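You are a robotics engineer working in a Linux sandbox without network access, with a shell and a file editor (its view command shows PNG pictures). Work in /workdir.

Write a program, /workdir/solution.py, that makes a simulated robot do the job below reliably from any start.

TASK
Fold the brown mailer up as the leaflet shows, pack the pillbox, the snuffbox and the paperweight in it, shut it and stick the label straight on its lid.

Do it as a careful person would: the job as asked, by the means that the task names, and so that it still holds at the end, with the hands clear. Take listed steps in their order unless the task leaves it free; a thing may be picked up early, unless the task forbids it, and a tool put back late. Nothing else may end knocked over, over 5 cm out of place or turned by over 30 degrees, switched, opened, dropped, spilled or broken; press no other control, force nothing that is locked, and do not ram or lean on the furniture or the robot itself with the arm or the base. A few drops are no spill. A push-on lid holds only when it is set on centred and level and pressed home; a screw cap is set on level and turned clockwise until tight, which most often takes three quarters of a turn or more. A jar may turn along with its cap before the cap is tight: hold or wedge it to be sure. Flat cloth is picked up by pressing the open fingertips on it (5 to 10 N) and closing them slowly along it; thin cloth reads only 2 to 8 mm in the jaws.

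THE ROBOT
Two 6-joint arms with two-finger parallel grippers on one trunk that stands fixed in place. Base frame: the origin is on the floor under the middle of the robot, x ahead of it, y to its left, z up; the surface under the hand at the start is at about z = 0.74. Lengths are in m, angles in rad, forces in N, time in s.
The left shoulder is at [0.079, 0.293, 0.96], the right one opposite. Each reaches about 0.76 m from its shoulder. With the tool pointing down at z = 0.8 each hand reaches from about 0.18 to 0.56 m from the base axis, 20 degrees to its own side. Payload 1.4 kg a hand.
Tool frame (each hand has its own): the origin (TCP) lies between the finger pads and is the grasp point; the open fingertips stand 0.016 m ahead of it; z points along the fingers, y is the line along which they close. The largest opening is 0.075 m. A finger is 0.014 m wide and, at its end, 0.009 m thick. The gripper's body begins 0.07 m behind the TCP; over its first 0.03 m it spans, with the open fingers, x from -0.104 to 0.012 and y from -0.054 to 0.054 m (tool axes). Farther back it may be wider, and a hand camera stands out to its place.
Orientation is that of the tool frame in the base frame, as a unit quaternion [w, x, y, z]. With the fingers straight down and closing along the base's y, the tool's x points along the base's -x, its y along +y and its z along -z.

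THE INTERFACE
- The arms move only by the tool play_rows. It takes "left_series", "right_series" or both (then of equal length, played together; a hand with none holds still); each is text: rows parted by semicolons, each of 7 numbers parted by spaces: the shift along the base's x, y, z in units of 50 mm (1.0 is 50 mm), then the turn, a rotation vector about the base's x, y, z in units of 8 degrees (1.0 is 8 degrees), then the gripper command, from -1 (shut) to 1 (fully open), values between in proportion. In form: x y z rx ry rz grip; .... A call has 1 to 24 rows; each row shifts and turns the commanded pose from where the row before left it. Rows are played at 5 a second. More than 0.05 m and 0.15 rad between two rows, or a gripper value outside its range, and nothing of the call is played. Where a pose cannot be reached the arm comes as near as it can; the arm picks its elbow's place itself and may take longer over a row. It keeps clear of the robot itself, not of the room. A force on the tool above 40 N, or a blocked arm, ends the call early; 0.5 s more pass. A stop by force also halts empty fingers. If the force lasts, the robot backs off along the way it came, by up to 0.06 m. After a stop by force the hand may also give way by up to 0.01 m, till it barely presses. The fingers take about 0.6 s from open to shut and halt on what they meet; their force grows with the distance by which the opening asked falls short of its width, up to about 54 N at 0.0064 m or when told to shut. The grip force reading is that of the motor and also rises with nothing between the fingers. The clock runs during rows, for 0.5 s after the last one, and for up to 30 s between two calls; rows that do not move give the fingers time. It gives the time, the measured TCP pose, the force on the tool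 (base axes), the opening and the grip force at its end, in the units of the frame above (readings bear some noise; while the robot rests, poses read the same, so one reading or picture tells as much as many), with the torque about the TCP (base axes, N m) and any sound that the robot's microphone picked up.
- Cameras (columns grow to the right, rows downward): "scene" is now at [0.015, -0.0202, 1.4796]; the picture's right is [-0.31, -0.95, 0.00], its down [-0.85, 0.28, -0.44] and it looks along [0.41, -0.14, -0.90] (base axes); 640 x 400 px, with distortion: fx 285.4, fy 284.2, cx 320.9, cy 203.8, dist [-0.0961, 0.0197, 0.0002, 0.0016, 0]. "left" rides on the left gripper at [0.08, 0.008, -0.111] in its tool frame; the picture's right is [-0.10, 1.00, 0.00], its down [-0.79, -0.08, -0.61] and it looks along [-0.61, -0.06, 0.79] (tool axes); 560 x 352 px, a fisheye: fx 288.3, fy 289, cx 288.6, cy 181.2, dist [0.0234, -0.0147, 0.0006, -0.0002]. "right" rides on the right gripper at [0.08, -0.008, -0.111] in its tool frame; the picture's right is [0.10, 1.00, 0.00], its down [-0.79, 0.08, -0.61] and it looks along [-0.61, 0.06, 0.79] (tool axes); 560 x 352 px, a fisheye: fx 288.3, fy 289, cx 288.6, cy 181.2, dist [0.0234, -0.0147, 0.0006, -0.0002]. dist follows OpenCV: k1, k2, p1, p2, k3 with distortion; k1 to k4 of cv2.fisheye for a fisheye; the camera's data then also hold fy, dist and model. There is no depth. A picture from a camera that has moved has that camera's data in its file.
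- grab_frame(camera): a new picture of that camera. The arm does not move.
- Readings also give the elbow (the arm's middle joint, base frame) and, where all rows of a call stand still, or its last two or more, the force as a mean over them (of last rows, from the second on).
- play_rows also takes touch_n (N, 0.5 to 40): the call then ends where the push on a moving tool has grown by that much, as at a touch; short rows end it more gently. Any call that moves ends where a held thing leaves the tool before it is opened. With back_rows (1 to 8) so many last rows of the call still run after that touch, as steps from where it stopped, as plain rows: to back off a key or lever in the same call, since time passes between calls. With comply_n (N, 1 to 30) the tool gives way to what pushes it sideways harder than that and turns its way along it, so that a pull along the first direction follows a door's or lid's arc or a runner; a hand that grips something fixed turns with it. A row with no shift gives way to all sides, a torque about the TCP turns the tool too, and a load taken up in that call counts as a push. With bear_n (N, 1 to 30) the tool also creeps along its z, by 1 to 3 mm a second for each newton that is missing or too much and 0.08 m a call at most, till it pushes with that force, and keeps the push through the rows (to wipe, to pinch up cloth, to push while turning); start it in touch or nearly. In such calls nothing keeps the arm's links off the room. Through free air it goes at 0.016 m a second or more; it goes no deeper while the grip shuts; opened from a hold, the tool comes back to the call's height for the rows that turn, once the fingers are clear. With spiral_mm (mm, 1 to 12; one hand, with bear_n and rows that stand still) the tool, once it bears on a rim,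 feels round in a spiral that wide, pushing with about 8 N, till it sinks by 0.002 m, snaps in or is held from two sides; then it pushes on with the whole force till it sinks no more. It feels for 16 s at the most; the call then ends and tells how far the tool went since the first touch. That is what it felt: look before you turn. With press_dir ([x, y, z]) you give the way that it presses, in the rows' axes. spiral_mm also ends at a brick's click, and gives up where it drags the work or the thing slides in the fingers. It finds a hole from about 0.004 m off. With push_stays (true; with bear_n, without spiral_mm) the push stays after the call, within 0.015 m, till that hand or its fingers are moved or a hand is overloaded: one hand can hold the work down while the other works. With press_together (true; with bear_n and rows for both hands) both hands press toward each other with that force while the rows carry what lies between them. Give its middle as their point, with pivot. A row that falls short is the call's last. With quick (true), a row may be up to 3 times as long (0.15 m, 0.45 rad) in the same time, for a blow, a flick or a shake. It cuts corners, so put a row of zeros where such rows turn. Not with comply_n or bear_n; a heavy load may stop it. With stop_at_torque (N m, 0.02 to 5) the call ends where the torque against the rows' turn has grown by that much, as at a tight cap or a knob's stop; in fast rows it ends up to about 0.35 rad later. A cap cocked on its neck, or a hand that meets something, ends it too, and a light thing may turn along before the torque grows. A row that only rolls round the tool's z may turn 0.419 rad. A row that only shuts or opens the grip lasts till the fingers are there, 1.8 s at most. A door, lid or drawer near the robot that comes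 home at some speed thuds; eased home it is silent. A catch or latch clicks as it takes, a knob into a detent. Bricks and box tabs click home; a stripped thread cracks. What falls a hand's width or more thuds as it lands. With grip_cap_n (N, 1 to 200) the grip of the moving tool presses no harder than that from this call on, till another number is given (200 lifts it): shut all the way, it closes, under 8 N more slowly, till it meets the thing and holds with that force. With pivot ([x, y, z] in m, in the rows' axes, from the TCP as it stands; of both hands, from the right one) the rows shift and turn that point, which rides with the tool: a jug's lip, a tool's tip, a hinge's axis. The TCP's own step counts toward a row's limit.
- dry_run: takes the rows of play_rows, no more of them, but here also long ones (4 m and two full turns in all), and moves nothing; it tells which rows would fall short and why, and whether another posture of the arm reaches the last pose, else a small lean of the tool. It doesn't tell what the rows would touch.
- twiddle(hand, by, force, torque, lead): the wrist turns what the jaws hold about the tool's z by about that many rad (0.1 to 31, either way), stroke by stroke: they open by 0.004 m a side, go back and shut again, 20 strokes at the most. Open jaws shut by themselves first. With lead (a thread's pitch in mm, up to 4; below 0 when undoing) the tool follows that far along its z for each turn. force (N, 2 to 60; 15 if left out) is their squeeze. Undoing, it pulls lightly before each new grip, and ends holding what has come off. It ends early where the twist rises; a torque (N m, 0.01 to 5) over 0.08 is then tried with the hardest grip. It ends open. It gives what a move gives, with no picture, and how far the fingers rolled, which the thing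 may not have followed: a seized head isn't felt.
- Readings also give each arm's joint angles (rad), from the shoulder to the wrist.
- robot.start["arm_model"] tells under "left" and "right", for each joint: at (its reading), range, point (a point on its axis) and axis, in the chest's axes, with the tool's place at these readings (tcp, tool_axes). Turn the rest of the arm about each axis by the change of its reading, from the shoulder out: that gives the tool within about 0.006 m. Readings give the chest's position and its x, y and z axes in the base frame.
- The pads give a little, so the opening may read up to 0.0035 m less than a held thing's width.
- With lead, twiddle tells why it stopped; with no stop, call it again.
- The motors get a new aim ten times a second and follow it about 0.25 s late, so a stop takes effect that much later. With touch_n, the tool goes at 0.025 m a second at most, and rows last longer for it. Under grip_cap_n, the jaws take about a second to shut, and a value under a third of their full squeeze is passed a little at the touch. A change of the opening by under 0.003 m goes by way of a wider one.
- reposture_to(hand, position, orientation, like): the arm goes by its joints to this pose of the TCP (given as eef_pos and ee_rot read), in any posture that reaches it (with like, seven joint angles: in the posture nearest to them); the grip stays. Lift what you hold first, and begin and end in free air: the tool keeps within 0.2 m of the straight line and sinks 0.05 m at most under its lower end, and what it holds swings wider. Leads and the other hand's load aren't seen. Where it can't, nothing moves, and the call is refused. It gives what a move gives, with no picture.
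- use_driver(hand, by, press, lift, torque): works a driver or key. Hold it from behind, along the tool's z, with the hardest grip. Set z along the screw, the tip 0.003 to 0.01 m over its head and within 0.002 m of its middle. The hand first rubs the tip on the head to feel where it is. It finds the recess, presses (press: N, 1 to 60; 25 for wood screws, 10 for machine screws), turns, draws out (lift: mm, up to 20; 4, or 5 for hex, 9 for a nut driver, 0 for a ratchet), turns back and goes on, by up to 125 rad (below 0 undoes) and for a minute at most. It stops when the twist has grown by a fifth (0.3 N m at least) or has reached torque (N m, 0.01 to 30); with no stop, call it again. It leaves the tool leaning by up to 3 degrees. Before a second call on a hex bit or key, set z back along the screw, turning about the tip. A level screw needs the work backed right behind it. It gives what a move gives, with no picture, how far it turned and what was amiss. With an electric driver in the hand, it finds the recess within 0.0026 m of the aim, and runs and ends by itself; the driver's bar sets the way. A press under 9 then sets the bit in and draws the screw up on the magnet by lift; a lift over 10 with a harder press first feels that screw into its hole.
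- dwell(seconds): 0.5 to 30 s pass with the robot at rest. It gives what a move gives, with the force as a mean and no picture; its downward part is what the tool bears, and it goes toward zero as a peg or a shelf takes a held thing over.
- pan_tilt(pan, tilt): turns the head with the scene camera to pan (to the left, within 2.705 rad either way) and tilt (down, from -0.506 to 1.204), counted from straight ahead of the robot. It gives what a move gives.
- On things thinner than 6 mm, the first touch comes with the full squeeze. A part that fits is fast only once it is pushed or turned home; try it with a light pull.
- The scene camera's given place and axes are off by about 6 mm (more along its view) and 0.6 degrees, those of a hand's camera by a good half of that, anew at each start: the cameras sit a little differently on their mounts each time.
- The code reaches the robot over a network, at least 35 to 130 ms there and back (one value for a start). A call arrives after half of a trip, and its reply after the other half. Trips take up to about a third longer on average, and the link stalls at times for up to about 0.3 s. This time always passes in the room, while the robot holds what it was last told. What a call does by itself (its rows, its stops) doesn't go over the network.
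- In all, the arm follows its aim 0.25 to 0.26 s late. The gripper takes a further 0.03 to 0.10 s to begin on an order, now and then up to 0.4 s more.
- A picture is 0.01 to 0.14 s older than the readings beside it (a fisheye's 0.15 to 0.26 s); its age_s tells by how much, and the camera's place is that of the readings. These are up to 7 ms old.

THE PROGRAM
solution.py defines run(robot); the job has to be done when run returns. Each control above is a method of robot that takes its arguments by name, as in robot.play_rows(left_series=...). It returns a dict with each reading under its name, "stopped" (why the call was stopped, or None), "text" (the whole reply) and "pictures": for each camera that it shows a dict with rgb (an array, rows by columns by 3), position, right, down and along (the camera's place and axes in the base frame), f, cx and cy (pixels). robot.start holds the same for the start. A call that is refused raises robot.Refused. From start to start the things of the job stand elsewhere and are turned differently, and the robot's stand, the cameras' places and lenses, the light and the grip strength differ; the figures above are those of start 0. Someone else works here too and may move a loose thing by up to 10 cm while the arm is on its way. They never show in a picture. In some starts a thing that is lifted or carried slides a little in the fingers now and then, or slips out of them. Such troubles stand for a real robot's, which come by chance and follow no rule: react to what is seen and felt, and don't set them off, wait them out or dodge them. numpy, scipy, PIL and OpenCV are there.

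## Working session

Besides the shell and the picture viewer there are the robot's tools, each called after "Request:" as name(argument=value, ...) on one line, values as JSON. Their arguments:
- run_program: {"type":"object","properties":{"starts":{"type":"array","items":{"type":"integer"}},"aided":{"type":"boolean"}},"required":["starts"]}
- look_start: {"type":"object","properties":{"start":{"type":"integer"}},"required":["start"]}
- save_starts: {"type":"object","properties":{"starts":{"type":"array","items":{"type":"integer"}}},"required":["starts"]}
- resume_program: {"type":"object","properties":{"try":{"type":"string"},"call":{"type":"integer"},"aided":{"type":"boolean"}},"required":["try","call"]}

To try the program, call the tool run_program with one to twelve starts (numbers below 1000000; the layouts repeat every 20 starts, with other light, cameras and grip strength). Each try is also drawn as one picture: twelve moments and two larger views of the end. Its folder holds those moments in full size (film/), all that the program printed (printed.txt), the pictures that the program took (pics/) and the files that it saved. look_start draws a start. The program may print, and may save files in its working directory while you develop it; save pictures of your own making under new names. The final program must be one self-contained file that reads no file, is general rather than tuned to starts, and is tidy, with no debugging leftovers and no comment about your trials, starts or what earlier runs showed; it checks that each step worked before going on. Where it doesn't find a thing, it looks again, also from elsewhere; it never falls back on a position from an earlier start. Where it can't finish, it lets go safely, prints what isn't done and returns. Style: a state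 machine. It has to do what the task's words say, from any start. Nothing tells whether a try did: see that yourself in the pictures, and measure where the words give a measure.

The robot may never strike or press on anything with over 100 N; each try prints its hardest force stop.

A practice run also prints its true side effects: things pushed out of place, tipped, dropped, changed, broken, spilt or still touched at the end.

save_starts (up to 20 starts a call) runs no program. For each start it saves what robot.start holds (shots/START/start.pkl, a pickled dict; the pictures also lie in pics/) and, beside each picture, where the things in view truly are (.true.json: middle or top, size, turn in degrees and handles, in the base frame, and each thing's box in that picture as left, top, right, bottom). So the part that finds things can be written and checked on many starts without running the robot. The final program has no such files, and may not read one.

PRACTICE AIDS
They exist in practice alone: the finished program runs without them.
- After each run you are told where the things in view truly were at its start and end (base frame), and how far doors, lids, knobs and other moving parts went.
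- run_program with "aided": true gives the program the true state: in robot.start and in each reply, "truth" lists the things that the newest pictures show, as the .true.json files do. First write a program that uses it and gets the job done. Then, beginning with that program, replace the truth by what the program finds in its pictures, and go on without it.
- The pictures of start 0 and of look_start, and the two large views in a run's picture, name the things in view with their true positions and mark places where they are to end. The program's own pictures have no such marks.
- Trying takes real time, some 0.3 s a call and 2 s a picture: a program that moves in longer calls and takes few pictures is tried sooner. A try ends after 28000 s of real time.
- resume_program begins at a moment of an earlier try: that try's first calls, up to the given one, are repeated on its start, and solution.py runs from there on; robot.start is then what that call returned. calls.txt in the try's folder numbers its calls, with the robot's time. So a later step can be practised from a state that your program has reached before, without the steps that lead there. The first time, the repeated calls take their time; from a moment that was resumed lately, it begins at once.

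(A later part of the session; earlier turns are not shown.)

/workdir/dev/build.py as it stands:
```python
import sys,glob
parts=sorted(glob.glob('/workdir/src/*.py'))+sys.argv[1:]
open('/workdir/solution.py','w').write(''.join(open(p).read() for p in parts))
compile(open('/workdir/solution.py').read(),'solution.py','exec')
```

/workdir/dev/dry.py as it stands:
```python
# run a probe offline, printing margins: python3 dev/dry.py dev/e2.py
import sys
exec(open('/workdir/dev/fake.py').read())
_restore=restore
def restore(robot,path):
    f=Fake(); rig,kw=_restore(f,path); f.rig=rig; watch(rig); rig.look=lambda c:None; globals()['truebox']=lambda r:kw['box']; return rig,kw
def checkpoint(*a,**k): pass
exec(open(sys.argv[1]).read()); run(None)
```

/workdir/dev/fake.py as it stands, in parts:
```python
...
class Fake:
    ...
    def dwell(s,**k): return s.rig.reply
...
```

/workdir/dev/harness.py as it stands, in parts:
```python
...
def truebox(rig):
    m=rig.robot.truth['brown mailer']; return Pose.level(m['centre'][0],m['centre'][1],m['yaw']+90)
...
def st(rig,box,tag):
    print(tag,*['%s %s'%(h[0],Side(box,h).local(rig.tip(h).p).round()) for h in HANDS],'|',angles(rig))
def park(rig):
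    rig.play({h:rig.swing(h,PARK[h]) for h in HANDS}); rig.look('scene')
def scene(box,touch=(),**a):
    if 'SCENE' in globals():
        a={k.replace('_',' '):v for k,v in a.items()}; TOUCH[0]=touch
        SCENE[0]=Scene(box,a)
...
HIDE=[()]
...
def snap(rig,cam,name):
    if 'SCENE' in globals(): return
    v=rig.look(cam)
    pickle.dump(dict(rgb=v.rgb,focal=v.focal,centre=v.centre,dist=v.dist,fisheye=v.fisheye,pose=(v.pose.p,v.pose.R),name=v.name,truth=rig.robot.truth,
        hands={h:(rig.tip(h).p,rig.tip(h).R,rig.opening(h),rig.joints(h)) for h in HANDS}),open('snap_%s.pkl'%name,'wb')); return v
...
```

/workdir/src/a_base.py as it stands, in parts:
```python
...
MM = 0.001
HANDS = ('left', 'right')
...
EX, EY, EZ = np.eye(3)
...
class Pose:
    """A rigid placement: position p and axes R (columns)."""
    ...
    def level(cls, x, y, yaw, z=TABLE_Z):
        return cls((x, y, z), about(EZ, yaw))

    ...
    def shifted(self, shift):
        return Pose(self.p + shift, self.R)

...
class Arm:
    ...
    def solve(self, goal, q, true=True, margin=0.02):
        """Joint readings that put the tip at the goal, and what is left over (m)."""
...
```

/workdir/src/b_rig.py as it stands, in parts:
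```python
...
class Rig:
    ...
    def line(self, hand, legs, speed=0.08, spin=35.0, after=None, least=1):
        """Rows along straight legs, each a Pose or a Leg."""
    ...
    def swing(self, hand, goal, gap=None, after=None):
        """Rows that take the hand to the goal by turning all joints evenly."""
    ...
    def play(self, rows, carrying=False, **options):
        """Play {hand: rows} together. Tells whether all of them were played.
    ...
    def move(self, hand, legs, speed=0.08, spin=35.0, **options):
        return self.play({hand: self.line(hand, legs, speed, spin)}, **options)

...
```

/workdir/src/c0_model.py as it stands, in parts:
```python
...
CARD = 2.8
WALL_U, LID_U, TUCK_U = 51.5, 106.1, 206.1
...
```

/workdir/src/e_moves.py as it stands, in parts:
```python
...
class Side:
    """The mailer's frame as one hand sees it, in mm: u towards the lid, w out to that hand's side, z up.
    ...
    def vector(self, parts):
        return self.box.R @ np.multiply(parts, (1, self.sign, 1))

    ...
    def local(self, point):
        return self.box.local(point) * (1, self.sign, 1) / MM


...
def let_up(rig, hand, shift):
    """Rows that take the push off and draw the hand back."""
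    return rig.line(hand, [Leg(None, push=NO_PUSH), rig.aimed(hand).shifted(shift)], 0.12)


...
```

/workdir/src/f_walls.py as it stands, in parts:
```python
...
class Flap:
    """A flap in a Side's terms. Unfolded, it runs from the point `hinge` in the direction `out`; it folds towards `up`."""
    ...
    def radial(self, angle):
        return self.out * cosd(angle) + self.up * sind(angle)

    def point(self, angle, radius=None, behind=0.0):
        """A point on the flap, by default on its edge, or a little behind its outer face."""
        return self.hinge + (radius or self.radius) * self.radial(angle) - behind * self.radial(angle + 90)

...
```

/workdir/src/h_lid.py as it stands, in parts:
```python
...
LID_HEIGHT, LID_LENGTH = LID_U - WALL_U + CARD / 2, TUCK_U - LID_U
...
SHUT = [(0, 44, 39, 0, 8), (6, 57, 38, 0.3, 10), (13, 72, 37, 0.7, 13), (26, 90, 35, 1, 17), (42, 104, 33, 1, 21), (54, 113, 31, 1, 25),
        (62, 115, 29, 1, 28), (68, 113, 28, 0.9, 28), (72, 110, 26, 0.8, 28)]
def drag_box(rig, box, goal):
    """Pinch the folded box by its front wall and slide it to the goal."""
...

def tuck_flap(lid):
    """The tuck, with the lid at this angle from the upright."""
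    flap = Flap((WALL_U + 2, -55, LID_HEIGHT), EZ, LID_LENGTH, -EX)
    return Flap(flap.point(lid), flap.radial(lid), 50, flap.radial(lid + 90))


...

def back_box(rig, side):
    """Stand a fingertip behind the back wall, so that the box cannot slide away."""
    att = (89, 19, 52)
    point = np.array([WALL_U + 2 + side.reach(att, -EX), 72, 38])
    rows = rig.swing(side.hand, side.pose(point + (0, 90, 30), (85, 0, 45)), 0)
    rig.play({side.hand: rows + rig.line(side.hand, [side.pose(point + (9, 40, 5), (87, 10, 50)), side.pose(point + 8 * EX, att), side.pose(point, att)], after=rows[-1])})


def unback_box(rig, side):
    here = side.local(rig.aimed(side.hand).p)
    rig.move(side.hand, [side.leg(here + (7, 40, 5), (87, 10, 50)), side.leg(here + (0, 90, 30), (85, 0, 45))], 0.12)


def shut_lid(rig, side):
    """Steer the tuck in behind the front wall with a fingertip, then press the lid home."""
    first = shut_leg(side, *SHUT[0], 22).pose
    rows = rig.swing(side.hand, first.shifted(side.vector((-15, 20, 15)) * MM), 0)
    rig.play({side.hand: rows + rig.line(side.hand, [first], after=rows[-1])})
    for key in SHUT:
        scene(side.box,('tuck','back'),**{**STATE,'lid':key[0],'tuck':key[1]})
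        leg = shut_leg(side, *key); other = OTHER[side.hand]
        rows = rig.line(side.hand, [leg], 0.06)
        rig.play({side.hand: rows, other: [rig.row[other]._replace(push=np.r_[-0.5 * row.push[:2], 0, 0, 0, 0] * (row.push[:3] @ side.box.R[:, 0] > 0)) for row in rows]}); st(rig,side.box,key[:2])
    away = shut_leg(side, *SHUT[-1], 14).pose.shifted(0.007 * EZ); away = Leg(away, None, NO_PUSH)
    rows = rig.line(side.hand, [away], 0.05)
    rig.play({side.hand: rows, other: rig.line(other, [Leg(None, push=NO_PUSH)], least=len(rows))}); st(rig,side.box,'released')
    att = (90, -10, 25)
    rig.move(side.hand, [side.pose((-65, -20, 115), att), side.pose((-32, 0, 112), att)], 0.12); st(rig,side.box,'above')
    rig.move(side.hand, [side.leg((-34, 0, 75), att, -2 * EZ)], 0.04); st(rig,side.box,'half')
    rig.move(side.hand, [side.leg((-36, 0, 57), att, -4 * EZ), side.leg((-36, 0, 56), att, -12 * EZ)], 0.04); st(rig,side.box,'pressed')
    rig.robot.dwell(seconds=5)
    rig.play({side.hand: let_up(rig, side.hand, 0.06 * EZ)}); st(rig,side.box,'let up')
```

```bash
cd /workdir && cat > dev/e2.py <<'E'
STATE={'back':85,'front':86,'tuck':51}
DRY='SCENE' in globals()
def run(robot):
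    HIDE[0]='RBe LBe RFe LFe Ri Li Ro Lo Rt Lt'.split()
    rig,kw=restore(robot,'/workdir/runs/077_start16/p13.pkl'); state=STATE; box=kw['box']
    for h in HANDS: state.update({h+' back ear':90,h+' front ear':90,h+' outer':90,h+' top':90,h+' inner':90,h+' wing':83})
    scene(box,('front',),**state)
    goal=Pose.level(0.385,0,0); drag_box(rig,box,goal); scene(goal,**state); park(rig); box=goal if DRY else truebox(rig); side=Side(box,'right'); scene(box,('tuck','back'),**state)
    checkpoint(rig,'p13',box=box)
    back_box(rig,Side(box,'left')); st(rig,box,'backed')
    shut_lid(rig,side)
    unback_box(rig,Side(box,'left'))
    park(rig); rig.robot.dwell(seconds=10); snap(rig,'scene','shut'); st(rig,box,'end')
    checkpoint(rig,'p14',box=truebox(rig))
E
python3 dev/dry.py dev/e2.py 2>&1 | grep -E 'real|other|card|block|table|lim|Fail|Err' | uniq
```

```text
grip<drag_box    r.card 0(finger/front@0/1)
move<drag_box    r.card 0(finger/front@0/4)
move<drag_box    r.card -2(finger/front@0/7)
park<run         l.lim 10(j4@0/14) r.lim 9(j4@13/14)
back_box<run     l.table 17(cam@20/22) l.card 0(tip/lid@21/22)
shut_lid<run     r.lim 11(j4@0/20) other 17(body@19/20)
shut_lid<run     r.card 9(finger/tuck@1/2) l.table 17(cam@0/2) l.card 0(tip/lid@0/2) other 5(body@1/2) real 17(body@1/2)
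shut_lid<run     r.card 10(finger/tuck@1/2) l.table 17(cam@0/2) l.card 0(tip/lid@0/2) other 8(body@0/2) real 19(body@0/2)
shut_lid<run     r.card 11(finger/tuck@2/3) l.table 17(cam@0/3) l.card 0(tip/lid@0/3) other 24(body@0/3)
shut_lid<run     l.table 17(cam@0/3) l.card 0(tip/lid@0/3)
shut_lid<run     l.table 17(cam@0/2) l.card 0(tip/lid@0/2)
shut_lid<run     r.card 9(tip/front@1/2) l.table 17(cam@0/2) l.card 0(tip/lid@0/2)
shut_lid<run     r.card 2(tip/front@0/1) l.table 17(cam@0/1) l.card 0(tip/lid@0/1) other 22(tip@0/1)
shut_lid<run     r.card 0(tip/front@0/1) l.table 17(cam@0/1) l.card 0(tip/lid@0/1) other 23(tip@0/1)
shut_lid<run     r.card 0(tip/front@0/3) l.table 17(cam@0/3) l.card 0(tip/lid@0/3)
move<shut_lid    r.card 9(tip/lid@4/5)
move<shut_lid    r.card -3(finger/lid@4/5)
move<shut_lid    r.card -8(finger/lid@4/5) other 24(body@0/5)
shut_lid<run     r.card -8(finger/lid@0/6) other 22(body@2/6)
move<unback_bo   l.card 0(tip/left back ear@0/5)
park<run         l.lim 10(j4@14/16) r.lim 9(j4@15/16)
```

```bash
cd /workdir && python3 dev/build.py dev/harness.py dev/e2.py
```

```text
(no output)
```

Request:
resume_program(try="077_start16", call=320, aided=true)

```text
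start 16: the program ran to its end; ended at 776 s after 28 calls; force stops 0; side effects: none; picture: runs/078_start16/film.png
truly, at the start (base frame, m): brown mailer middle [0.369, -0.034, 0.741], turned -101.0 degrees; pillbox middle [0.295, 0.306, 0.751], turned -124.0 degrees; brown mailer inside top [0.373, -0.035, 0.743], turned -101.0 degrees; snuffbox middle [0.502, 0.289, 0.751], turned -43.0 degrees; paperweight middle [0.364, 0.264, 0.751], turned -109.0 degrees; label middle [0.346, -0.382, 0.815], turned -68.0 degrees; label feeder middle [0.388, -0.365, 0.777], turned -68.0 degrees; brown mailer left front ear middle [0.316, 0.096, 0.741], turned to -0.0 degrees (shut 90.0, open 0.0); brown mailer left inner wall middle [0.406, 0.149, 0.741], turned to -0.0 degrees (shut 90.0, open 0.0); brown mailer left wall top middle [0.4, 0.12, 0.741], turned to -0.0 degrees (shut 90.0, open 0.0); brown mailer left outer wall middle [0.394, 0.09, 0.741], turned to -0.0 degrees (shut 90.0, open 0.0); brown mailer front wall middle [0.292, -0.018, 0.741], turned to 0.0 degrees (shut 90.0, open 0.0); brown mailer left back ear middle [0.469, 0.066, 0.741], turned to 0.0 degrees (shut 90.0, open 0.0); brown mailer right inner wall middle [0.333, -0.217, 0.741], turned to 0.0 degrees (shut 90.0, open 0.0); brown mailer back wall middle [0.447, -0.049, 0.741], turned to -0.0 degrees (shut 90.0, open 0.0); brown mailer right wall top middle [0.339, -0.188, 0.741], turned to -0.0 degrees (shut 90.0, open 0.0)
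truly, at the end (base frame, m): brown mailer middle [0.374, -0.003, 0.741], turned -81.0 degrees; pillbox middle [0.395, -0.062, 0.754], turned -43.0 degrees; brown mailer inside top [0.378, -0.003, 0.743], turned -81.0 degrees; snuffbox middle [0.375, -0.012, 0.754], turned -87.0 degrees; paperweight middle [0.375, 0.039, 0.754], turned -60.0 degrees; label middle [0.345, -0.383, 0.815], turned -68.0 degrees; label feeder middle [0.387, -0.365, 0.777], turned -68.0 degrees; brown mailer left lid wing middle [0.388, 0.09, 0.846], turned to 82.1 degrees (shut 90.0, open 0.0); brown mailer left wall top middle [0.36, 0.091, 0.797], turned to 85.5 degrees (shut 90.0, open 0.0); brown mailer right lid wing middle [0.415, -0.088, 0.846], turned to 82.9 degrees (shut 90.0, open 0.0); brown mailer right front ear middle [0.356, -0.102, 0.77], turned to 89.4 degrees (shut 90.0, open 0.0); brown mailer right wall top middle [0.388, -0.097, 0.797], turned to 84.4 degrees (shut 90.0, open 0.0); brown mailer left outer wall middle [0.359, 0.094, 0.769], turned to 89.5 degrees (shut 90.0, open 0.0); brown mailer right outer wall middle [0.389, -0.101, 0.769], turned to 89.5 degrees (shut 90.0, open 0.0); brown mailer left inner wall middle [0.36, 0.087, 0.77], turned to 93.7 degrees (shut 90.0, open 0.0); brown mailer right inner wall middle [0.388, -0.094, 0.77], turned to 94.8 degrees (shut 90.0, open 0.0)
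truly, parts that move: brown mailer left front ear turns from 90 (shut) to 0 (open) degrees: -0 at the start, -0 to -0 on the way, -0 at the end; brown mailer left inner wall turns from 90 (shut) to 0 (open) degrees: -0 at the start, -0 to 93.7 on the way, 93.7 at the end; brown mailer left wall top turns from 90 (shut) to 0 (open) degrees: -0 at the start, -0 to 85.6 on the way, 85.5 at the end; brown mailer left outer wall turns from 90 (shut) to 0 (open) degrees: -0 at the start, -0 to 89.5 on the way, 89.5 at the end; brown mailer front wall turns from 90 (shut) to 0 (open) degrees: 0 at the start, 0 to 89.3 on the way, 83 at the end; brown mailer left back ear turns from 90 (shut) to 0 (open) degrees: 0 at the start, 0 to 0 on the way, 0 at the end; brown mailer right inner wall turns from 90 (shut) to 0 (open) degrees: 0 at the start, 0 to 94.8 on the way, 94.8 at the end; brown mailer back wall turns from 90 (shut) to 0 (open) degrees: -0 at the start, -0 to 91.4 on the way, 91.2 at the end
CHECKPOINT p13 call 326
backed l [63. 71. 37.] r [-146.  399.  231.] | B=84 F=89 Llidw=82 lid=1 Rlidw=83 tuck=51 | box [384 0 741] 0 t0
(0, 44) l [62. 71. 38.] r [ 32. -55. 190.] | B=84 F=89 Llidw=82 lid=2 Rlidw=83 tuck=54 | box [384 0 741] 1 t0
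(6, 57) l [62. 71. 38.] r [ 10. -53. 173.] | B=86 F=89 Llidw=82 lid=7 Rlidw=83 tuck=70 | box [384 0 741] 1 t0
(13, 72) l [59. 71. 37.] r [-11. -52. 151.] | B=91 F=89 Llidw=82 lid=11 Rlidw=83 tuck=86 | box [384 0 741] 1 t0
(26, 90) l [57. 70. 38.] r [-12. -52. 132.] | B=91 F=89 Llidw=82 lid=15 Rlidw=83 tuck=109 | box [384 0 741] 1 t0
(42, 104) l [55. 70. 38.] r [-11. -53. 118.] | B=91 F=89 Llidw=82 lid=12 Rlidw=83 tuck=129 | box [383 0 741] 1 t0
(54, 113) l [40. 72. 39.] r [-20. -32.  75.] | B=91 F=89 Llidw=82 lid=2 Rlidw=82 tuck=66 | box [373 -1 741] 6 t0
(62, 115) l [36. 72. 41.] r [-13. -37.  78.] | B=91 F=89 Llidw=82 lid=1 Rlidw=82 tuck=66 | box [371 -2 741] 7 t0
(68, 113) l [36. 72. 41.] r [-14. -41.  74.] | B=91 F=89 Llidw=82 lid=1 Rlidw=82 tuck=66 | box [371 -2 741] 7 t0
(72, 110) l [36. 72. 40.] r [-16. -43.  72.] | B=91 F=89 Llidw=82 lid=1 Rlidw=82 tuck=66 | box [371 -2 741] 7 t0
released l [57. 69. 40.] r [-61. -55.  67.] | B=91 F=89 Llidw=82 lid=1 tuck=66 | box [371 -2 741] 7 t0
above l [57. 68. 40.] r [-32.   0. 111.] | B=91 F=89 Llidw=82 lid=1 Rlidw=82 tuck=66 | box [371 -2 741] 7 t0
half l [57. 68. 40.] r [-40.   4.  71.] | B=91 F=89 Llidw=82 lid=1 Rlidw=82 tuck=88 | box [371 -2 741] 7 t0
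pressed l [57. 68. 40.] r [-55.  18.  32.] | B=91 F=83 Llidw=82 | box [370 -2 741] 7 t0
let up l [58. 68. 40.] r [-38.  -1. 115.] | B=91 F=83 Llidw=82 lid=1 Rlidw=82 tuck=52 | box [370 -2 741] 7 t0
end l [-146.  399.  231.] r [-145.  399.  231.] | Llidw=82 Rlidw=82 tuck=51 | box [374 -3 741] 9 t0
CHECKPOINT p14 call 348
```

```bash
cd /workdir
cat > dev/g11.py <<'E'
exec(open('/workdir/dev/opt.py').read())
base={'back':88,'front':86}
for h in HANDS: base.update({h+' back ear':90,h+' front ear':90,h+' outer':90,h+' top':90,h+' inner':90,h+' wing':83})
print(np.degrees(ARMS['right'].limits))
for bx,by in ((0.37,0),(0.39,0),(0.41,0),(0.39,0.12)):
  for w in (35,60):
    for lean in (0,10,20,30,45,60):
        box=Pose.level(bx,by,0); S=Side(box,'right'); out=[]; q=None
        hinge=Flap((WALL_U,w,1.4),EX,TUCK_U-WALL_U).point(88); tuck=Flap(hinge,EZ,8,-EX)
        for a,r in ((5,66),(5,8),(30,8),(50,8),(60,8),(70,8),(80,8),(90,8),(100,8)):
            pose=S.pose(tuck.point(a,r),(90,0,lean,-a)); q,miss=ARMS['right'].solve(pose,ARMS['right'].home if q is None else q,true=False)
            lim=ARMS['right'].limits; m=np.minimum(q-lim[:,0],lim[:,1]-q)
            out.append('%4d j%d'%(np.degrees(m.min()),m.argmin()+1) if miss<1e-3 else '   x   ')
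        print(bx,by,w,'%2d'%lean,*out)
E
python3 dev/g11.py
```

```text
[[-148.  173.]
 [ -88.  118.]
 [   2.  175.]
 [ -88.   88.]
 [   2.  178.]
 [-118.  118.]]
0.37 0 35  0    x      11 j4   47 j4   49 j5   41 j5   34 j5   29 j5    x       x   
0.37 0 35 10    9 j4   23 j4   58 j4   53 j3   45 j3   38 j3   20 j4    x       x   
0.37 0 35 20   20 j4   33 j4   63 j6   44 j3   37 j3   31 j3   11 j4    x       x   
0.37 0 35 30   30 j4   42 j4   57 j3   38 j3   30 j3   25 j3    5 j4    x       x   
0.37 0 35 45   44 j4   50 j5   48 j3   31 j3   25 j3   18 j4    x       x       x   
0.37 0 35 60   35 j5   34 j5   42 j3   29 j3   24 j3   11 j4    x       x       x   
0.37 0 60  0    1 j4   15 j4   50 j4   50 j5   43 j5   36 j5   26 j4    x       x   
0.37 0 60 10   12 j4   25 j4   60 j4   48 j3   39 j3   33 j3   16 j4    x       x   
0.37 0 60 20   21 j4   34 j4   60 j3   40 j3   32 j3   26 j3    8 j4    x       x   
0.37 0 60 30   30 j4   42 j4   53 j3   34 j3   26 j3   21 j3    1 j4    x       x   
0.37 0 60 45   42 j4   48 j5   46 j3   28 j3   22 j3   16 j4    x       x       x   
0.37 0 60 60   33 j5   33 j5   40 j5   27 j3   22 j3   11 j4    x       x       x   
0.39 0 35  0    x       7 j4   46 j4   50 j5   43 j5   36 j5   31 j4    1 j4    x   
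0.39 0 35 10    5 j4   20 j4   57 j4   56 j3   47 j3   41 j3   21 j4    x       x   
0.39 0 35 20   17 j4   30 j4   61 j6   48 j3   40 j3   34 j3   13 j4    x       x   
0.39 0 35 30   27 j4   40 j4   58 j6   41 j3   34 j3   28 j3    7 j4    x       x   
0.39 0 35 45   42 j4   49 j5   52 j3   35 j3   29 j3   20 j4    1 j4    x       x   
0.39 0 35 60   34 j5   34 j5   42 j5   33 j3   28 j3   14 j4    x       x       x   
0.39 0 60  0    x      12 j4   49 j4   52 j5   44 j5   38 j5   26 j4    x       x   
0.39 0 60 10    9 j4   22 j4   59 j4   51 j3   42 j3   36 j3   17 j4    x       x   
0.39 0 60 20   19 j4   31 j4   59 j6   43 j3   35 j3   29 j3    9 j4    x       x   
0.39 0 60 30   27 j4   39 j4   56 j6   37 j3   30 j3   24 j3    4 j4    x       x   
0.39 0 60 45   39 j4   48 j5   50 j3   32 j3   26 j3   19 j4    x       x       x   
0.39 0 60 60   32 j5   32 j5   39 j5   31 j3   26 j3   14 j4    x       x       x   
0.41 0 35  0    x       x       x       x       x       x       x       x       x   
0.41 0 35 10    x      16 j4   56 j4   59 j3   50 j3   44 j3   22 j4    x       x   
0.41 0 35 20   13 j4   27 j4   60 j6   51 j3   43 j3   37 j4   15 j4    x       x   
0.41 0 35 30   24 j4   37 j4   57 j6   45 j3   37 j3   30 j4    9 j4    x       x   
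0.41 0 35 45   39 j4   49 j5   54 j6   39 j3   33 j3   22 j4    3 j4    x       x   
0.41 0 35 60   34 j5   33 j5   41 j5   38 j3   33 j4   17 j4    2 j4    x       x   
0.41 0 60  0    x       x       x       x       x       x       x       x       x   
0.41 0 60 10    4 j4   19 j4   59 j4   54 j3   45 j3   39 j3   18 j4    x       x   
0.41 0 60 20   15 j4   28 j4   58 j6   47 j3   38 j3   33 j3   11 j4    x       x   
0.41 0 60 30   24 j4   37 j4   55 j6   41 j3   33 j3   28 j4    6 j4    x       x   
0.41 0 60 45   37 j4   47 j5   51 j6   36 j3   30 j3   21 j4    1 j4    x       x   
0.41 0 60 60   32 j5   32 j5   39 j5   36 j3   31 j3   17 j4    1 j4    x       x   
0.39 0.12 35  0    x       x       x       x       x       x       x       x       x   
0.39 0.12 35 10    x       x      42 j4   54 j5   46 j5   39 j5   35 j5   15 j4    x   
0.39 0.12 35 20    x       6 j4    x       x       x       x       x       x       x   
0.39 0.12 35 30   17 j4   33 j4   68 j6   60 j6   54 j6   42 j4   23 j4    5 j4    x   
0.39 0.12 35 45   44 j4   56 j4   66 j6   55 j3   46 j4   30 j4   15 j4    x       x   
0.39 0.12 35 60   44 j5   43 j5   56 j5   46 j4   34 j4   22 j4   10 j4    x       x   
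0.39 0.12 60  0    x       x       x       x       x       x       x       x       x   
0.39 0.12 60 10    x       x       x       x       x       x       x       x       x   
0.39 0.12 60 20    x      19 j4   60 j4   62 j6   57 j6   48 j4   27 j4    6 j4    x   
0.39 0.12 60 30   22 j4   36 j4   66 j6   59 j6   52 j3   39 j4   19 j4    1 j4    x   
0.39 0.12 60 45   45 j4   55 j5   64 j6   50 j3   44 j4   28 j4   12 j4    x       x   
0.39 0.12 60 60   42 j5   41 j5   53 j5   45 j3   33 j4   20 j4    7 j4    x       x   
```

```bash
cd /workdir && python3 - <<'E'
import re
s=open('src/h_lid.py').read()
a=s.index('def tuck_flap'); b=s.index('def back_box'); c=s.index('def shut_lid')
new='''def tuck_flap(lid, w):
    """The tuck, with the lid at this angle from the upright."""
    flap = Flap((WALL_U + 1, w, LID_HEIGHT), EZ, LID_LENGTH, -EX)
    return Flap(flap.point(lid), flap.radial(lid), 50, flap.radial(lid + 90))


def straddle(side, lid, tuck, back, ahead, clear, ahead_push, down):
    """One fingertip on the lid, `back` from its front edge and `clear` of it, and the other on the tuck, `ahead` of that edge."""
    flap = tuck_flap(lid, -15)
    rear, front = flap.point(0, -back, CARD / 2 + clear), flap.point(tuck, ahead, CARD / 2)
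    u, _, z = rear - front
    return side.leg((rear + front) / 2, (90, 0, 32, np.degrees(np.arctan2(-z, u))), (ahead_push, 0, -down), np.hypot(u, z))


'''
s=s[:a]+new+s[b:c]+'''def shut_lid(rig, side):
    """Straddle the lid's front edge with the jaws, steer the tuck in behind the front wall and press the lid home."""
    first = straddle(side, *SHUT[0])
    rows = rig.swing(side.hand, first.pose.shifted(side.vector((0, 25, 25)) * MM), first.gap)
    rig.play({side.hand: rows + rig.line(side.hand, [first], after=rows[-1])})
    for key in SHUT[1:]:
        scene(side.box,('tuck','lid'),**{**STATE,'lid':key[0],'tuck':min(key[1],110 if key[0]>72 else 200)})
        leg=straddle(side, *key); rig.move(side.hand, [leg], 0.05); st(rig,side.box,(key[:2],side.local(leg.pose.p).round(),round(leg.gap/MM)))
    rig.robot.dwell(seconds=5); st(rig,side.box,'held')
    rig.play({side.hand: let_up(rig, side.hand, 0.06 * EZ)}); st(rig,side.box,'let up')
'''
s=re.sub(r'SHUT = \[.*?\)\]\n','''SHUT = [(0, 36, -12, 35, 38, 0, 0), (2, 55, -5, 35, 30, 0, 2), (6, 75, 6, 35, 20, 0, 5), (12, 95, 18, 35, 7, 0, 7), (20, 108, 25, 33, 0, 0, 8),
        (35, 114, 26, 31, 0, 0.5, 7), (50, 117, 26, 29, 0, 1, 6), (62, 117, 26, 27, 0, 1.5, 6), (70, 115, 26, 26, 0, 1.5, 6),
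        (75, 58, 26, 24, 0, -1, 5), (83, 18, 25, 22, 0, -1, 6), (90, -10, 24, 20, 0, 0, 10)]
''',s,flags=re.S)
open('src/h_lid.py','w').write(s)
E
cat > dev/e2.py <<'E'
STATE={'back':85,'front':86,'tuck':51}
DRY='SCENE' in globals()
def run(robot):
    HIDE[0]='RBe LBe RFe LFe Ri Li Ro Lo Rt Lt'.split()
    rig,kw=restore(robot,'/workdir/runs/078_start16/p13.pkl'); state=STATE; box=kw['box']
    for h in HANDS: state.update({h+' back ear':90,h+' front ear':90,h+' outer':90,h+' top':90,h+' inner':90,h+' wing':83})
    side=Side(box,'right'); scene(box,('tuck','back'),**state)
    shut_lid(rig,side)
    park(rig); rig.robot.dwell(seconds=10); snap(rig,'scene','shut'); st(rig,box,'end')
    checkpoint(rig,'p14',box=truebox(rig))
E
python3 dev/dry.py dev/e2.py 2>&1 | cut -c1-170| uniq
```

```text
Traceback (most recent call last):
  File "/workdir/dev/dry.py", line 8, in <module>
    exec(open(sys.argv[1]).read()); run(None)
                                    ~~~^^^^^^
  File "<string>", line 8, in run
  File "<string>", line 1091, in shut_lid
  File "<string>", line 379, in swing
Failure: the right hand cannot reach [ 0.4 -0.   0.9]
```

```bash
cd /workdir && cat > dev/g11.py <<'E'
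exec(open('/workdir/dev/opt.py').read())
for bx,by in ((0.36,0),(0.385,0),(0.385,0.04)):
  for w in (0,30):
    for lean in (25,35,45,55):
        box=Pose.level(bx,by,0); S=Side(box,'right'); out=[]; q=None
        for p,pt in ((5,(60,w,195)),(10,(60,w,195)),(15,(60,w,195)),(20,(60,w,195)),(10,(40,w,160)),(20,(40,w,160)),(25,(40,w,160))):
            pose=S.pose(pt,(90,0,lean,p)); q,miss=ARMS['right'].solve(pose,ARMS['right'].home,true=False)
            lim=ARMS['right'].limits; m=np.minimum(q-lim[:,0],lim[:,1]-q)
            out.append('%4d j%d'%(np.degrees(m.min()),m.argmin()+1) if miss<1e-3 else '   x   ')
        print(bx,by,w,'%2d'%lean,*out)
E
python3 dev/g11.py
```

```text
0.36 0 0 25   15 j4    6 j4    x       x      20 j4    2 j4    x   
0.36 0 0 35   27 j4   20 j4   12 j4    2 j4   32 j4   17 j4    9 j4
0.36 0 0 45   40 j4   33 j4   26 j4   18 j4   44 j4   31 j4   23 j4
0.36 0 0 55   38 j5   36 j5   34 j5   31 j5   36 j5   32 j5   30 j5
0.36 0 30 25   17 j4    8 j4    x       x      21 j4    5 j4    x   
0.36 0 30 35   27 j4   20 j4   12 j4    3 j4   31 j4   16 j4    8 j4
0.36 0 30 45   37 j4   31 j4   23 j4   16 j4   41 j4   28 j4   20 j4
0.36 0 30 55   36 j5   34 j5   32 j5   29 j4   35 j5   31 j5   29 j5
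0.385 0 0 25    8 j4    x       x       x      14 j4    x       x   
0.385 0 0 35   22 j4   13 j4    2 j4    x      27 j4   10 j4    x   
0.385 0 0 45   35 j4   28 j4   19 j4   10 j4   39 j4   25 j4   16 j4
0.385 0 0 55   37 j5   35 j5   33 j5   28 j4   36 j5   31 j5   29 j5
0.385 0 30 25   11 j4    x       x       x      16 j4    x       x   
0.385 0 30 35   22 j4   14 j4    4 j4    x      26 j4   10 j4    x   
0.385 0 30 45   33 j4   26 j4   18 j4    9 j4   37 j4   22 j4   14 j4
0.385 0 30 55   36 j5   34 j5   31 j4   23 j4   34 j5   31 j5   28 j4
0.385 0.04 0 25    x       x       x       x       8 j4    x       x   
0.385 0.04 0 35   21 j4   10 j4    x       x      26 j4    6 j4    x   
0.385 0.04 0 45   36 j4   29 j4   20 j4   10 j4   41 j4   27 j4   18 j4
0.385 0.04 0 55   39 j5   37 j5   35 j5   32 j5   38 j5   33 j5   30 j5
0.385 0.04 30 25    6 j4    x       x       x      13 j4    x       x   
0.385 0.04 30 35   22 j4   13 j4    x       x      27 j4    9 j4    x   
0.385 0.04 30 45   36 j4   28 j4   20 j4   11 j4   40 j4   25 j4   17 j4
0.385 0.04 30 55   38 j5   36 j5   33 j5   29 j4   36 j5   32 j5   30 j5
```

```bash
cd /workdir && sed -i 's/(90, 0, 32, np.degrees(np.arctan2(-z, u)))/(90, 0, 42, np.degrees(np.arctan2(-z, u)))/; s/SHUT = \[(0, 36, -12, 35, 38, 0, 0), (2, 55, -5, 35, 30, 0, 2), (6, 75, 6, 35, 20, 0, 5)/SHUT = [(0, 34, -20, 35, 38, 0, 0), (2, 55, -9, 35, 30, 0, 2), (6, 75, 4, 35, 20, 0, 5)/; s/tuck_flap(lid, -15)/tuck_flap(lid, 5)/' src/h_lid.py && python3 dev/dry.py dev/e2.py 2>&1 | cut -c1-170| uniq
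```

```text
shut_lid<run     r.lim 10(j4@0/18) r.card 8(finger/tuck@17/18)
move<shut_lid    r.card 3(finger/tuck@1/2)
((2, 55), array([ 50.,   5., 171.]), 61) l [-145.  400.  230.] r [ 50.   5. 171.] | 
move<shut_lid    r.card 7(finger/tuck@1/2)
((6, 75), array([ 36.,   5., 158.]), 57) l [-145.  400.  230.] r [ 36.   5. 158.] | 
move<shut_lid    r.card 4(finger/lid@2/3)
((12, 95), array([ 21.,   5., 141.]), 46) l [-145.  400.  230.] r [ 21.   5. 141.] | 
move<shut_lid    r.card 0(finger/lid@1/2)
((20, 108), array([ 10.,   5., 129.]), 37) l [-145.  400.  230.] r [ 10.   5. 129.] | 
move<shut_lid    r.card 1(finger/lid@2/3)
((35, 114), array([ -5.,   5., 115.]), 34) l [-145.  400.  230.] r [ -5.   5. 115.] | 
move<shut_lid    r.card 2(finger/lid@2/3)
((50, 117), array([-18.,   5.,  98.]), 31) l [-145.  400.  230.] r [-18.   5.  98.] | 
move<shut_lid    r.card 3(finger/lid@1/2)
((62, 117), array([-25.,   5.,  84.]), 30) l [-145.  400.  230.] r [-25.   5.  84.] | 
move<shut_lid    r.card 4(finger/lid@1/2)
((70, 115), array([-29.,   5.,  73.]), 30) l [-145.  400.  230.] r [-29.   5.  73.] | 
move<shut_lid    r.card 0(finger/tuck@0/4)
((75, 58), array([-41.,   5.,  72.]), 45) l [-145.  400.  230.] r [-41.   5.  72.] | 
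move<shut_lid    r.card 4(finger/tuck@0/2)
((83, 18), array([-45.,   5.,  66.]), 47) l [-145.  400.  230.] r [-45.   5.  66.] | 
move<shut_lid    r.card 2(finger/tuck@1/2)
((90, -10), array([-45.,   5.,  59.]), 44) l [-145.  400.  230.] r [-45.   5.  59.] | 
held l [-145.  400.  230.] r [-45.   5.  59.] | 
shut_lid<run     r.card 2(finger/tuck@0/6)
let up l [-145.  400.  230.] r [-45.   5. 119.] | 
park<run         l.lim 10(j4@0/15) r.lim 9(j4@14/15)
end l [-145.  400.  230.] r [-145.  400.  230.] | 
```

```bash
cd /workdir && python3 dev/build.py dev/harness.py dev/e2.py
```

```text
(no output)
```

Request:
resume_program(try="078_start16", call=326, aided=true)

```text
start 16: the program ran to its end; ended at 772 s after 21 calls; force stops 0; side effects: none; picture: runs/079_start16/film.png
truly, at the start (base frame, m): brown mailer middle [0.369, -0.034, 0.741], turned -101.0 degrees; pillbox middle [0.295, 0.306, 0.751], turned -124.0 degrees; brown mailer inside top [0.373, -0.035, 0.743], turned -101.0 degrees; snuffbox middle [0.502, 0.289, 0.751], turned -43.0 degrees; paperweight middle [0.364, 0.264, 0.751], turned -109.0 degrees; label middle [0.346, -0.382, 0.815], turned -68.0 degrees; label feeder middle [0.388, -0.365, 0.777], turned -68.0 degrees; brown mailer left front ear middle [0.316, 0.096, 0.741], turned to -0.0 degrees (shut 90.0, open 0.0); brown mailer left inner wall middle [0.406, 0.149, 0.741], turned to -0.0 degrees (shut 90.0, open 0.0); brown mailer left wall top middle [0.4, 0.12, 0.741], turned to -0.0 degrees (shut 90.0, open 0.0); brown mailer left outer wall middle [0.394, 0.09, 0.741], turned to -0.0 degrees (shut 90.0, open 0.0); brown mailer front wall middle [0.292, -0.018, 0.741], turned to 0.0 degrees (shut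 90.0, open 0.0); brown mailer left back ear middle [0.469, 0.066, 0.741], turned to 0.0 degrees (shut 90.0, open 0.0); brown mailer right inner wall middle [0.333, -0.217, 0.741], turned to 0.0 degrees (shut 90.0, open 0.0); brown mailer back wall middle [0.447, -0.049, 0.741], turned to -0.0 degrees (shut 90.0, open 0.0); brown mailer right wall top middle [0.339, -0.188, 0.741], turned to -0.0 degrees (shut 90.0, open 0.0)
truly, at the end (base frame, m): brown mailer middle [0.375, 0.002, 0.741], turned -95.0 degrees; pillbox middle [0.388, -0.059, 0.754], turned -55.0 degrees; brown mailer inside top [0.379, 0.002, 0.743], turned -95.0 degrees; snuffbox middle [0.376, -0.006, 0.754], turned -99.0 degrees; paperweight middle [0.386, 0.044, 0.754], turned -72.0 degrees; label middle [0.345, -0.383, 0.815], turned -68.0 degrees; label feeder middle [0.387, -0.365, 0.777], turned -68.0 degrees; brown mailer right wall top middle [0.367, -0.093, 0.797], turned to 84.4 degrees (shut 90.0, open 0.0); brown mailer left wall top middle [0.383, 0.097, 0.796], turned to 94.4 degrees (shut 90.0, open 0.0); brown mailer right outer wall middle [0.367, -0.096, 0.769], turned to 89.5 degrees (shut 90.0, open 0.0); brown mailer left outer wall middle [0.383, 0.101, 0.769], turned to 89.5 degrees (shut 90.0, open 0.0); brown mailer right inner wall middle [0.367, -0.089, 0.77], turned to 94.8 degrees (shut 90.0, open 0.0); brown mailer right lid wing middle [0.368, -0.085, 0.774], turned to 88.9 degrees (shut 90.0, open 0.0); brown mailer left inner wall middle [0.383, 0.093, 0.769], turned to 84.9 degrees (shut 90.0, open 0.0); brown mailer left lid wing middle [0.383, 0.089, 0.774], turned to 88.8 degrees (shut 90.0, open 0.0); brown mailer right back ear middle [0.396, -0.095,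 0.767], turned to 89.5 degrees (shut 90.0, open 0.0)
truly, parts that move: brown mailer left front ear turns from 90 (shut) to 0 (open) degrees: -0 at the start, -0 to -0 on the way, -0 at the end; brown mailer left inner wall turns from 90 (shut) to 0 (open) degrees: -0 at the start, -0 to 93.6 on the way, 84.9 at the end; brown mailer left wall top turns from 90 (shut) to 0 (open) degrees: -0 at the start, -0 to 94.4 on the way, 94.4 at the end; brown mailer left outer wall turns from 90 (shut) to 0 (open) degrees: -0 at the start, -0 to 89.5 on the way, 89.5 at the end; brown mailer front wall turns from 90 (shut) to 0 (open) degrees: 0 at the start, 0 to 89.3 on the way, 89.1 at the end; brown mailer left back ear turns from 90 (shut) to 0 (open) degrees: 0 at the start, 0 to 89.4 on the way, 89.4 at the end; brown mailer right inner wall turns from 90 (shut) to 0 (open) degrees: 0 at the start, 0 to 94.8 on the way, 94.8 at the end; brown mailer back wall turns from 90 (shut) to 0 (open) degrees: -0 at the start, -0 to 91.4 on the way, 91.4 at the end
((2, 55), array([ 50.,   5., 171.]), 61) l [-146.  401.  232.] r [ 47.   6. 168.] | B=84 Llidw=82 lid=4 Rlidw=83 tuck=74 | box [386 1 741] 0 t0
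((6, 75), array([ 36.,   5., 158.]), 57) l [-146.  401.  232.] r [ 30.   7. 148.] | B=87 F=89 Llidw=82 lid=8 Rlidw=83 tuck=92 | box [386 1 741] 0 t0
((12, 95), array([ 21.,   5., 141.]), 46) l [-146.  401.  232.] r [ 13.  10. 131.] | B=91 F=89 Llidw=82 lid=12 Rlidw=83 tuck=105 | box [386 1 741] 0 t0
((20, 108), array([ 10.,   5., 129.]), 37) l [-146.  401.  232.] r [  8.  10. 123.] | B=91 F=89 Llidw=82 lid=19 Rlidw=83 tuck=113 | box [385 1 741] 0 t0
((35, 114), array([ -5.,   5., 115.]), 34) l [-146.  401.  232.] r [ -1.  10. 112.] | B=91 F=89 Llidw=82 lid=29 Rlidw=83 tuck=128 | box [384 1 741] 0 t0
((50, 117), array([-18.,   5.,  98.]), 31) l [-146.  401.  232.] r [ -1.  10. 106.] | B=91 F=89 Llidw=82 lid=29 Rlidw=83 tuck=139 | box [382 1 741] 0 t0
   [call 334] stopped in row 2 (right hand): the held thing left the tool; the commanded pose is now the measured one ['stopped in row 2 (right hand): the held thing left the tool; the commanded pose is now the measured one']
((62, 117), array([-25.,   5.,  84.]), 30) l [-145.  401.  232.] r [ -5.   6. 102.] | B=91 F=89 Llidw=83 lid=32 Rlidw=84 tuck=146 | box [379 3 741] -5 t0
((70, 115), array([-29.,   5.,  73.]), 30) l [-145.  401.  232.] r [-15.   6.  84.] | B=91 F=89 Llidw=87 lid=47 Rlidw=87 tuck=145 | box [377 2 741] -4 t0
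((75, 58), array([-41.,   5.,  72.]), 45) l [-145.  401.  232.] r [-33.   6.  73.] | B=91 F=89 Llidw=87 lid=66 Rlidw=88 tuck=112 | box [376 2 741] -5 t0
((83, 18), array([-45.,   5.,  66.]), 47) l [-145.  401.  232.] r [-43.   9.  60.] | B=91 F=89 Llidw=88 lid=86 Rlidw=88 tuck=92 | box [375 2 741] -5 t0
((90, -10), array([-45.,   5.,  59.]), 44) l [-145.  401.  232.] r [-42.   9.  58.] | B=91 F=89 Llidw=88 lid=91 Rlidw=88 tuck=88 | box [375 2 741] -5 t0
held l [-145.  401.  232.] r [-42.   9.  58.] | B=91 F=89 Llidw=88 lid=91 Rlidw=88 tuck=88 | box [375 2 741] -5 t0
let up l [-145.  401.  232.] r [-45.   6. 118.] | B=91 F=89 lid=91 Rlidw=88 tuck=88 | box [375 2 741] -5 t0
end l [-145.  400.  230.] r [-145.  399.  231.] | Llidw=88 Rlidw=88 | box [375 2 741] -5 t0
CHECKPOINT p14 call 347
```

View /workdir/runs/079_start16/film.png

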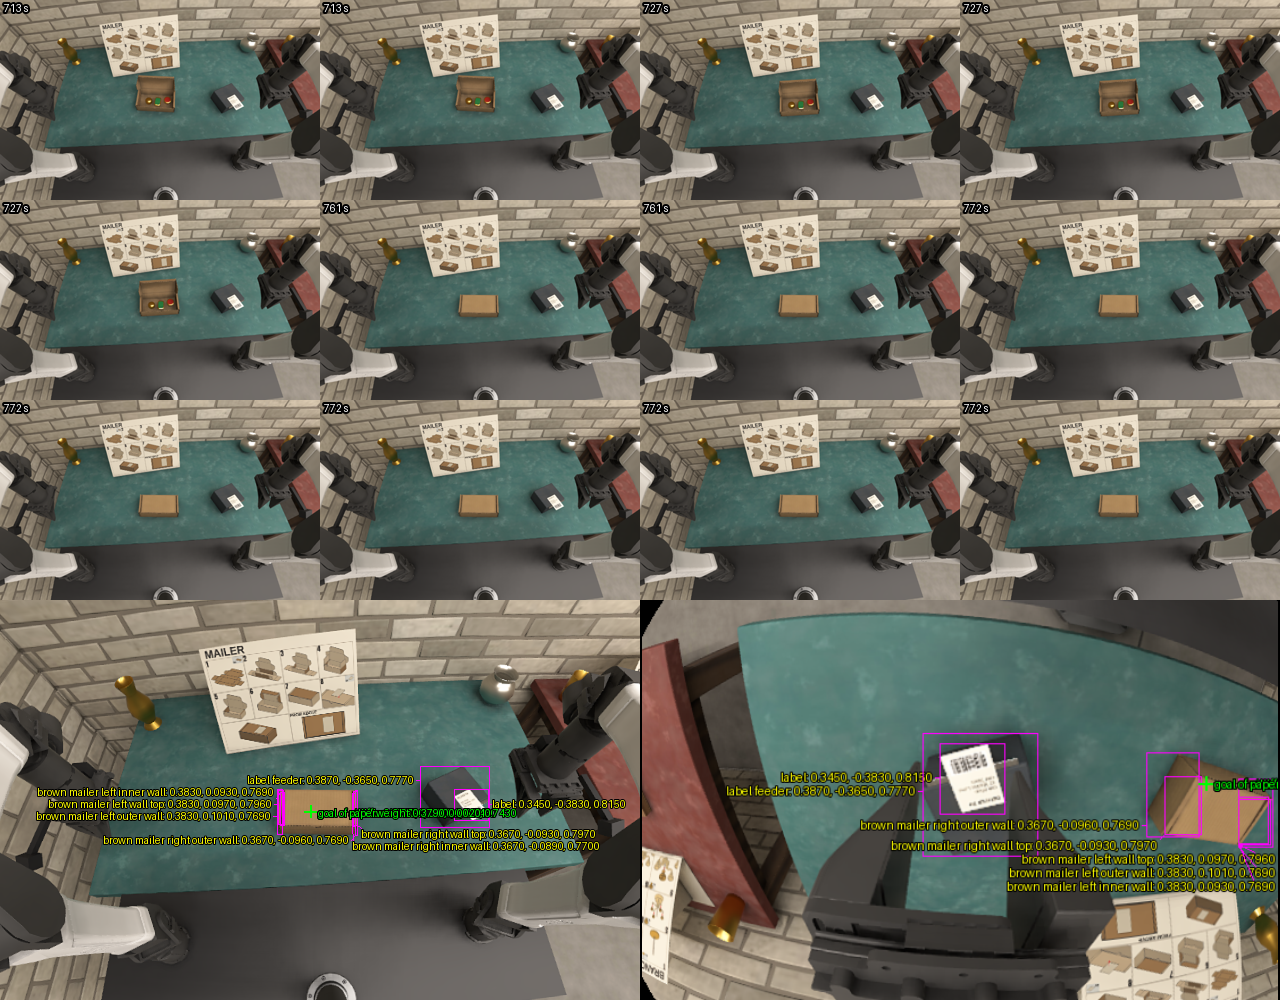

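```bash
cd /workdir
ls runs/079_start16 runs/079_start16/film; grep -n "click\|sound" runs/079_start16/*.txt | head; tail -25 runs/079_start16/calls.txt | cut -c1-150
```

```text
runs/079_start16:
calls.txt
film
film.png
p14.pkl
pics
printed.txt
snap_shut.pkl
solution.py

runs/079_start16/film:
00_713s.png
01_713s.png
02_727s.png
03_727s.png
04_727s.png
05_761s.png
06_761s.png
07_772s.png
08_772s.png
09_772s.png
10_772s.png
11_772s.png
323 721.0 s play_rows
324 723.3 s play_rows
325 726.7 s play_rows
326 726.8 s grab_frame
327 731.1 s play_rows
328 732.6 s play_rows
329 734.2 s play_rows
330 735.4 s play_rows
331 736.5 s play_rows
332 737.7 s play_rows
333 739.5 s play_rows
334 741.5 s play_rows
335 742.8 s reposture_to
336 744.1 s reposture_to
337 745.1 s play_rows
338 746.1 s play_rows
339 747.6 s play_rows
340 749.1 s play_rows
341 750.1 s play_rows
342 755.7 s dwell
343 757.5 s play_rows
344 761.2 s play_rows
345 761.3 s grab_frame
346 772.1 s dwell
347 772.2 s grab_frame
```

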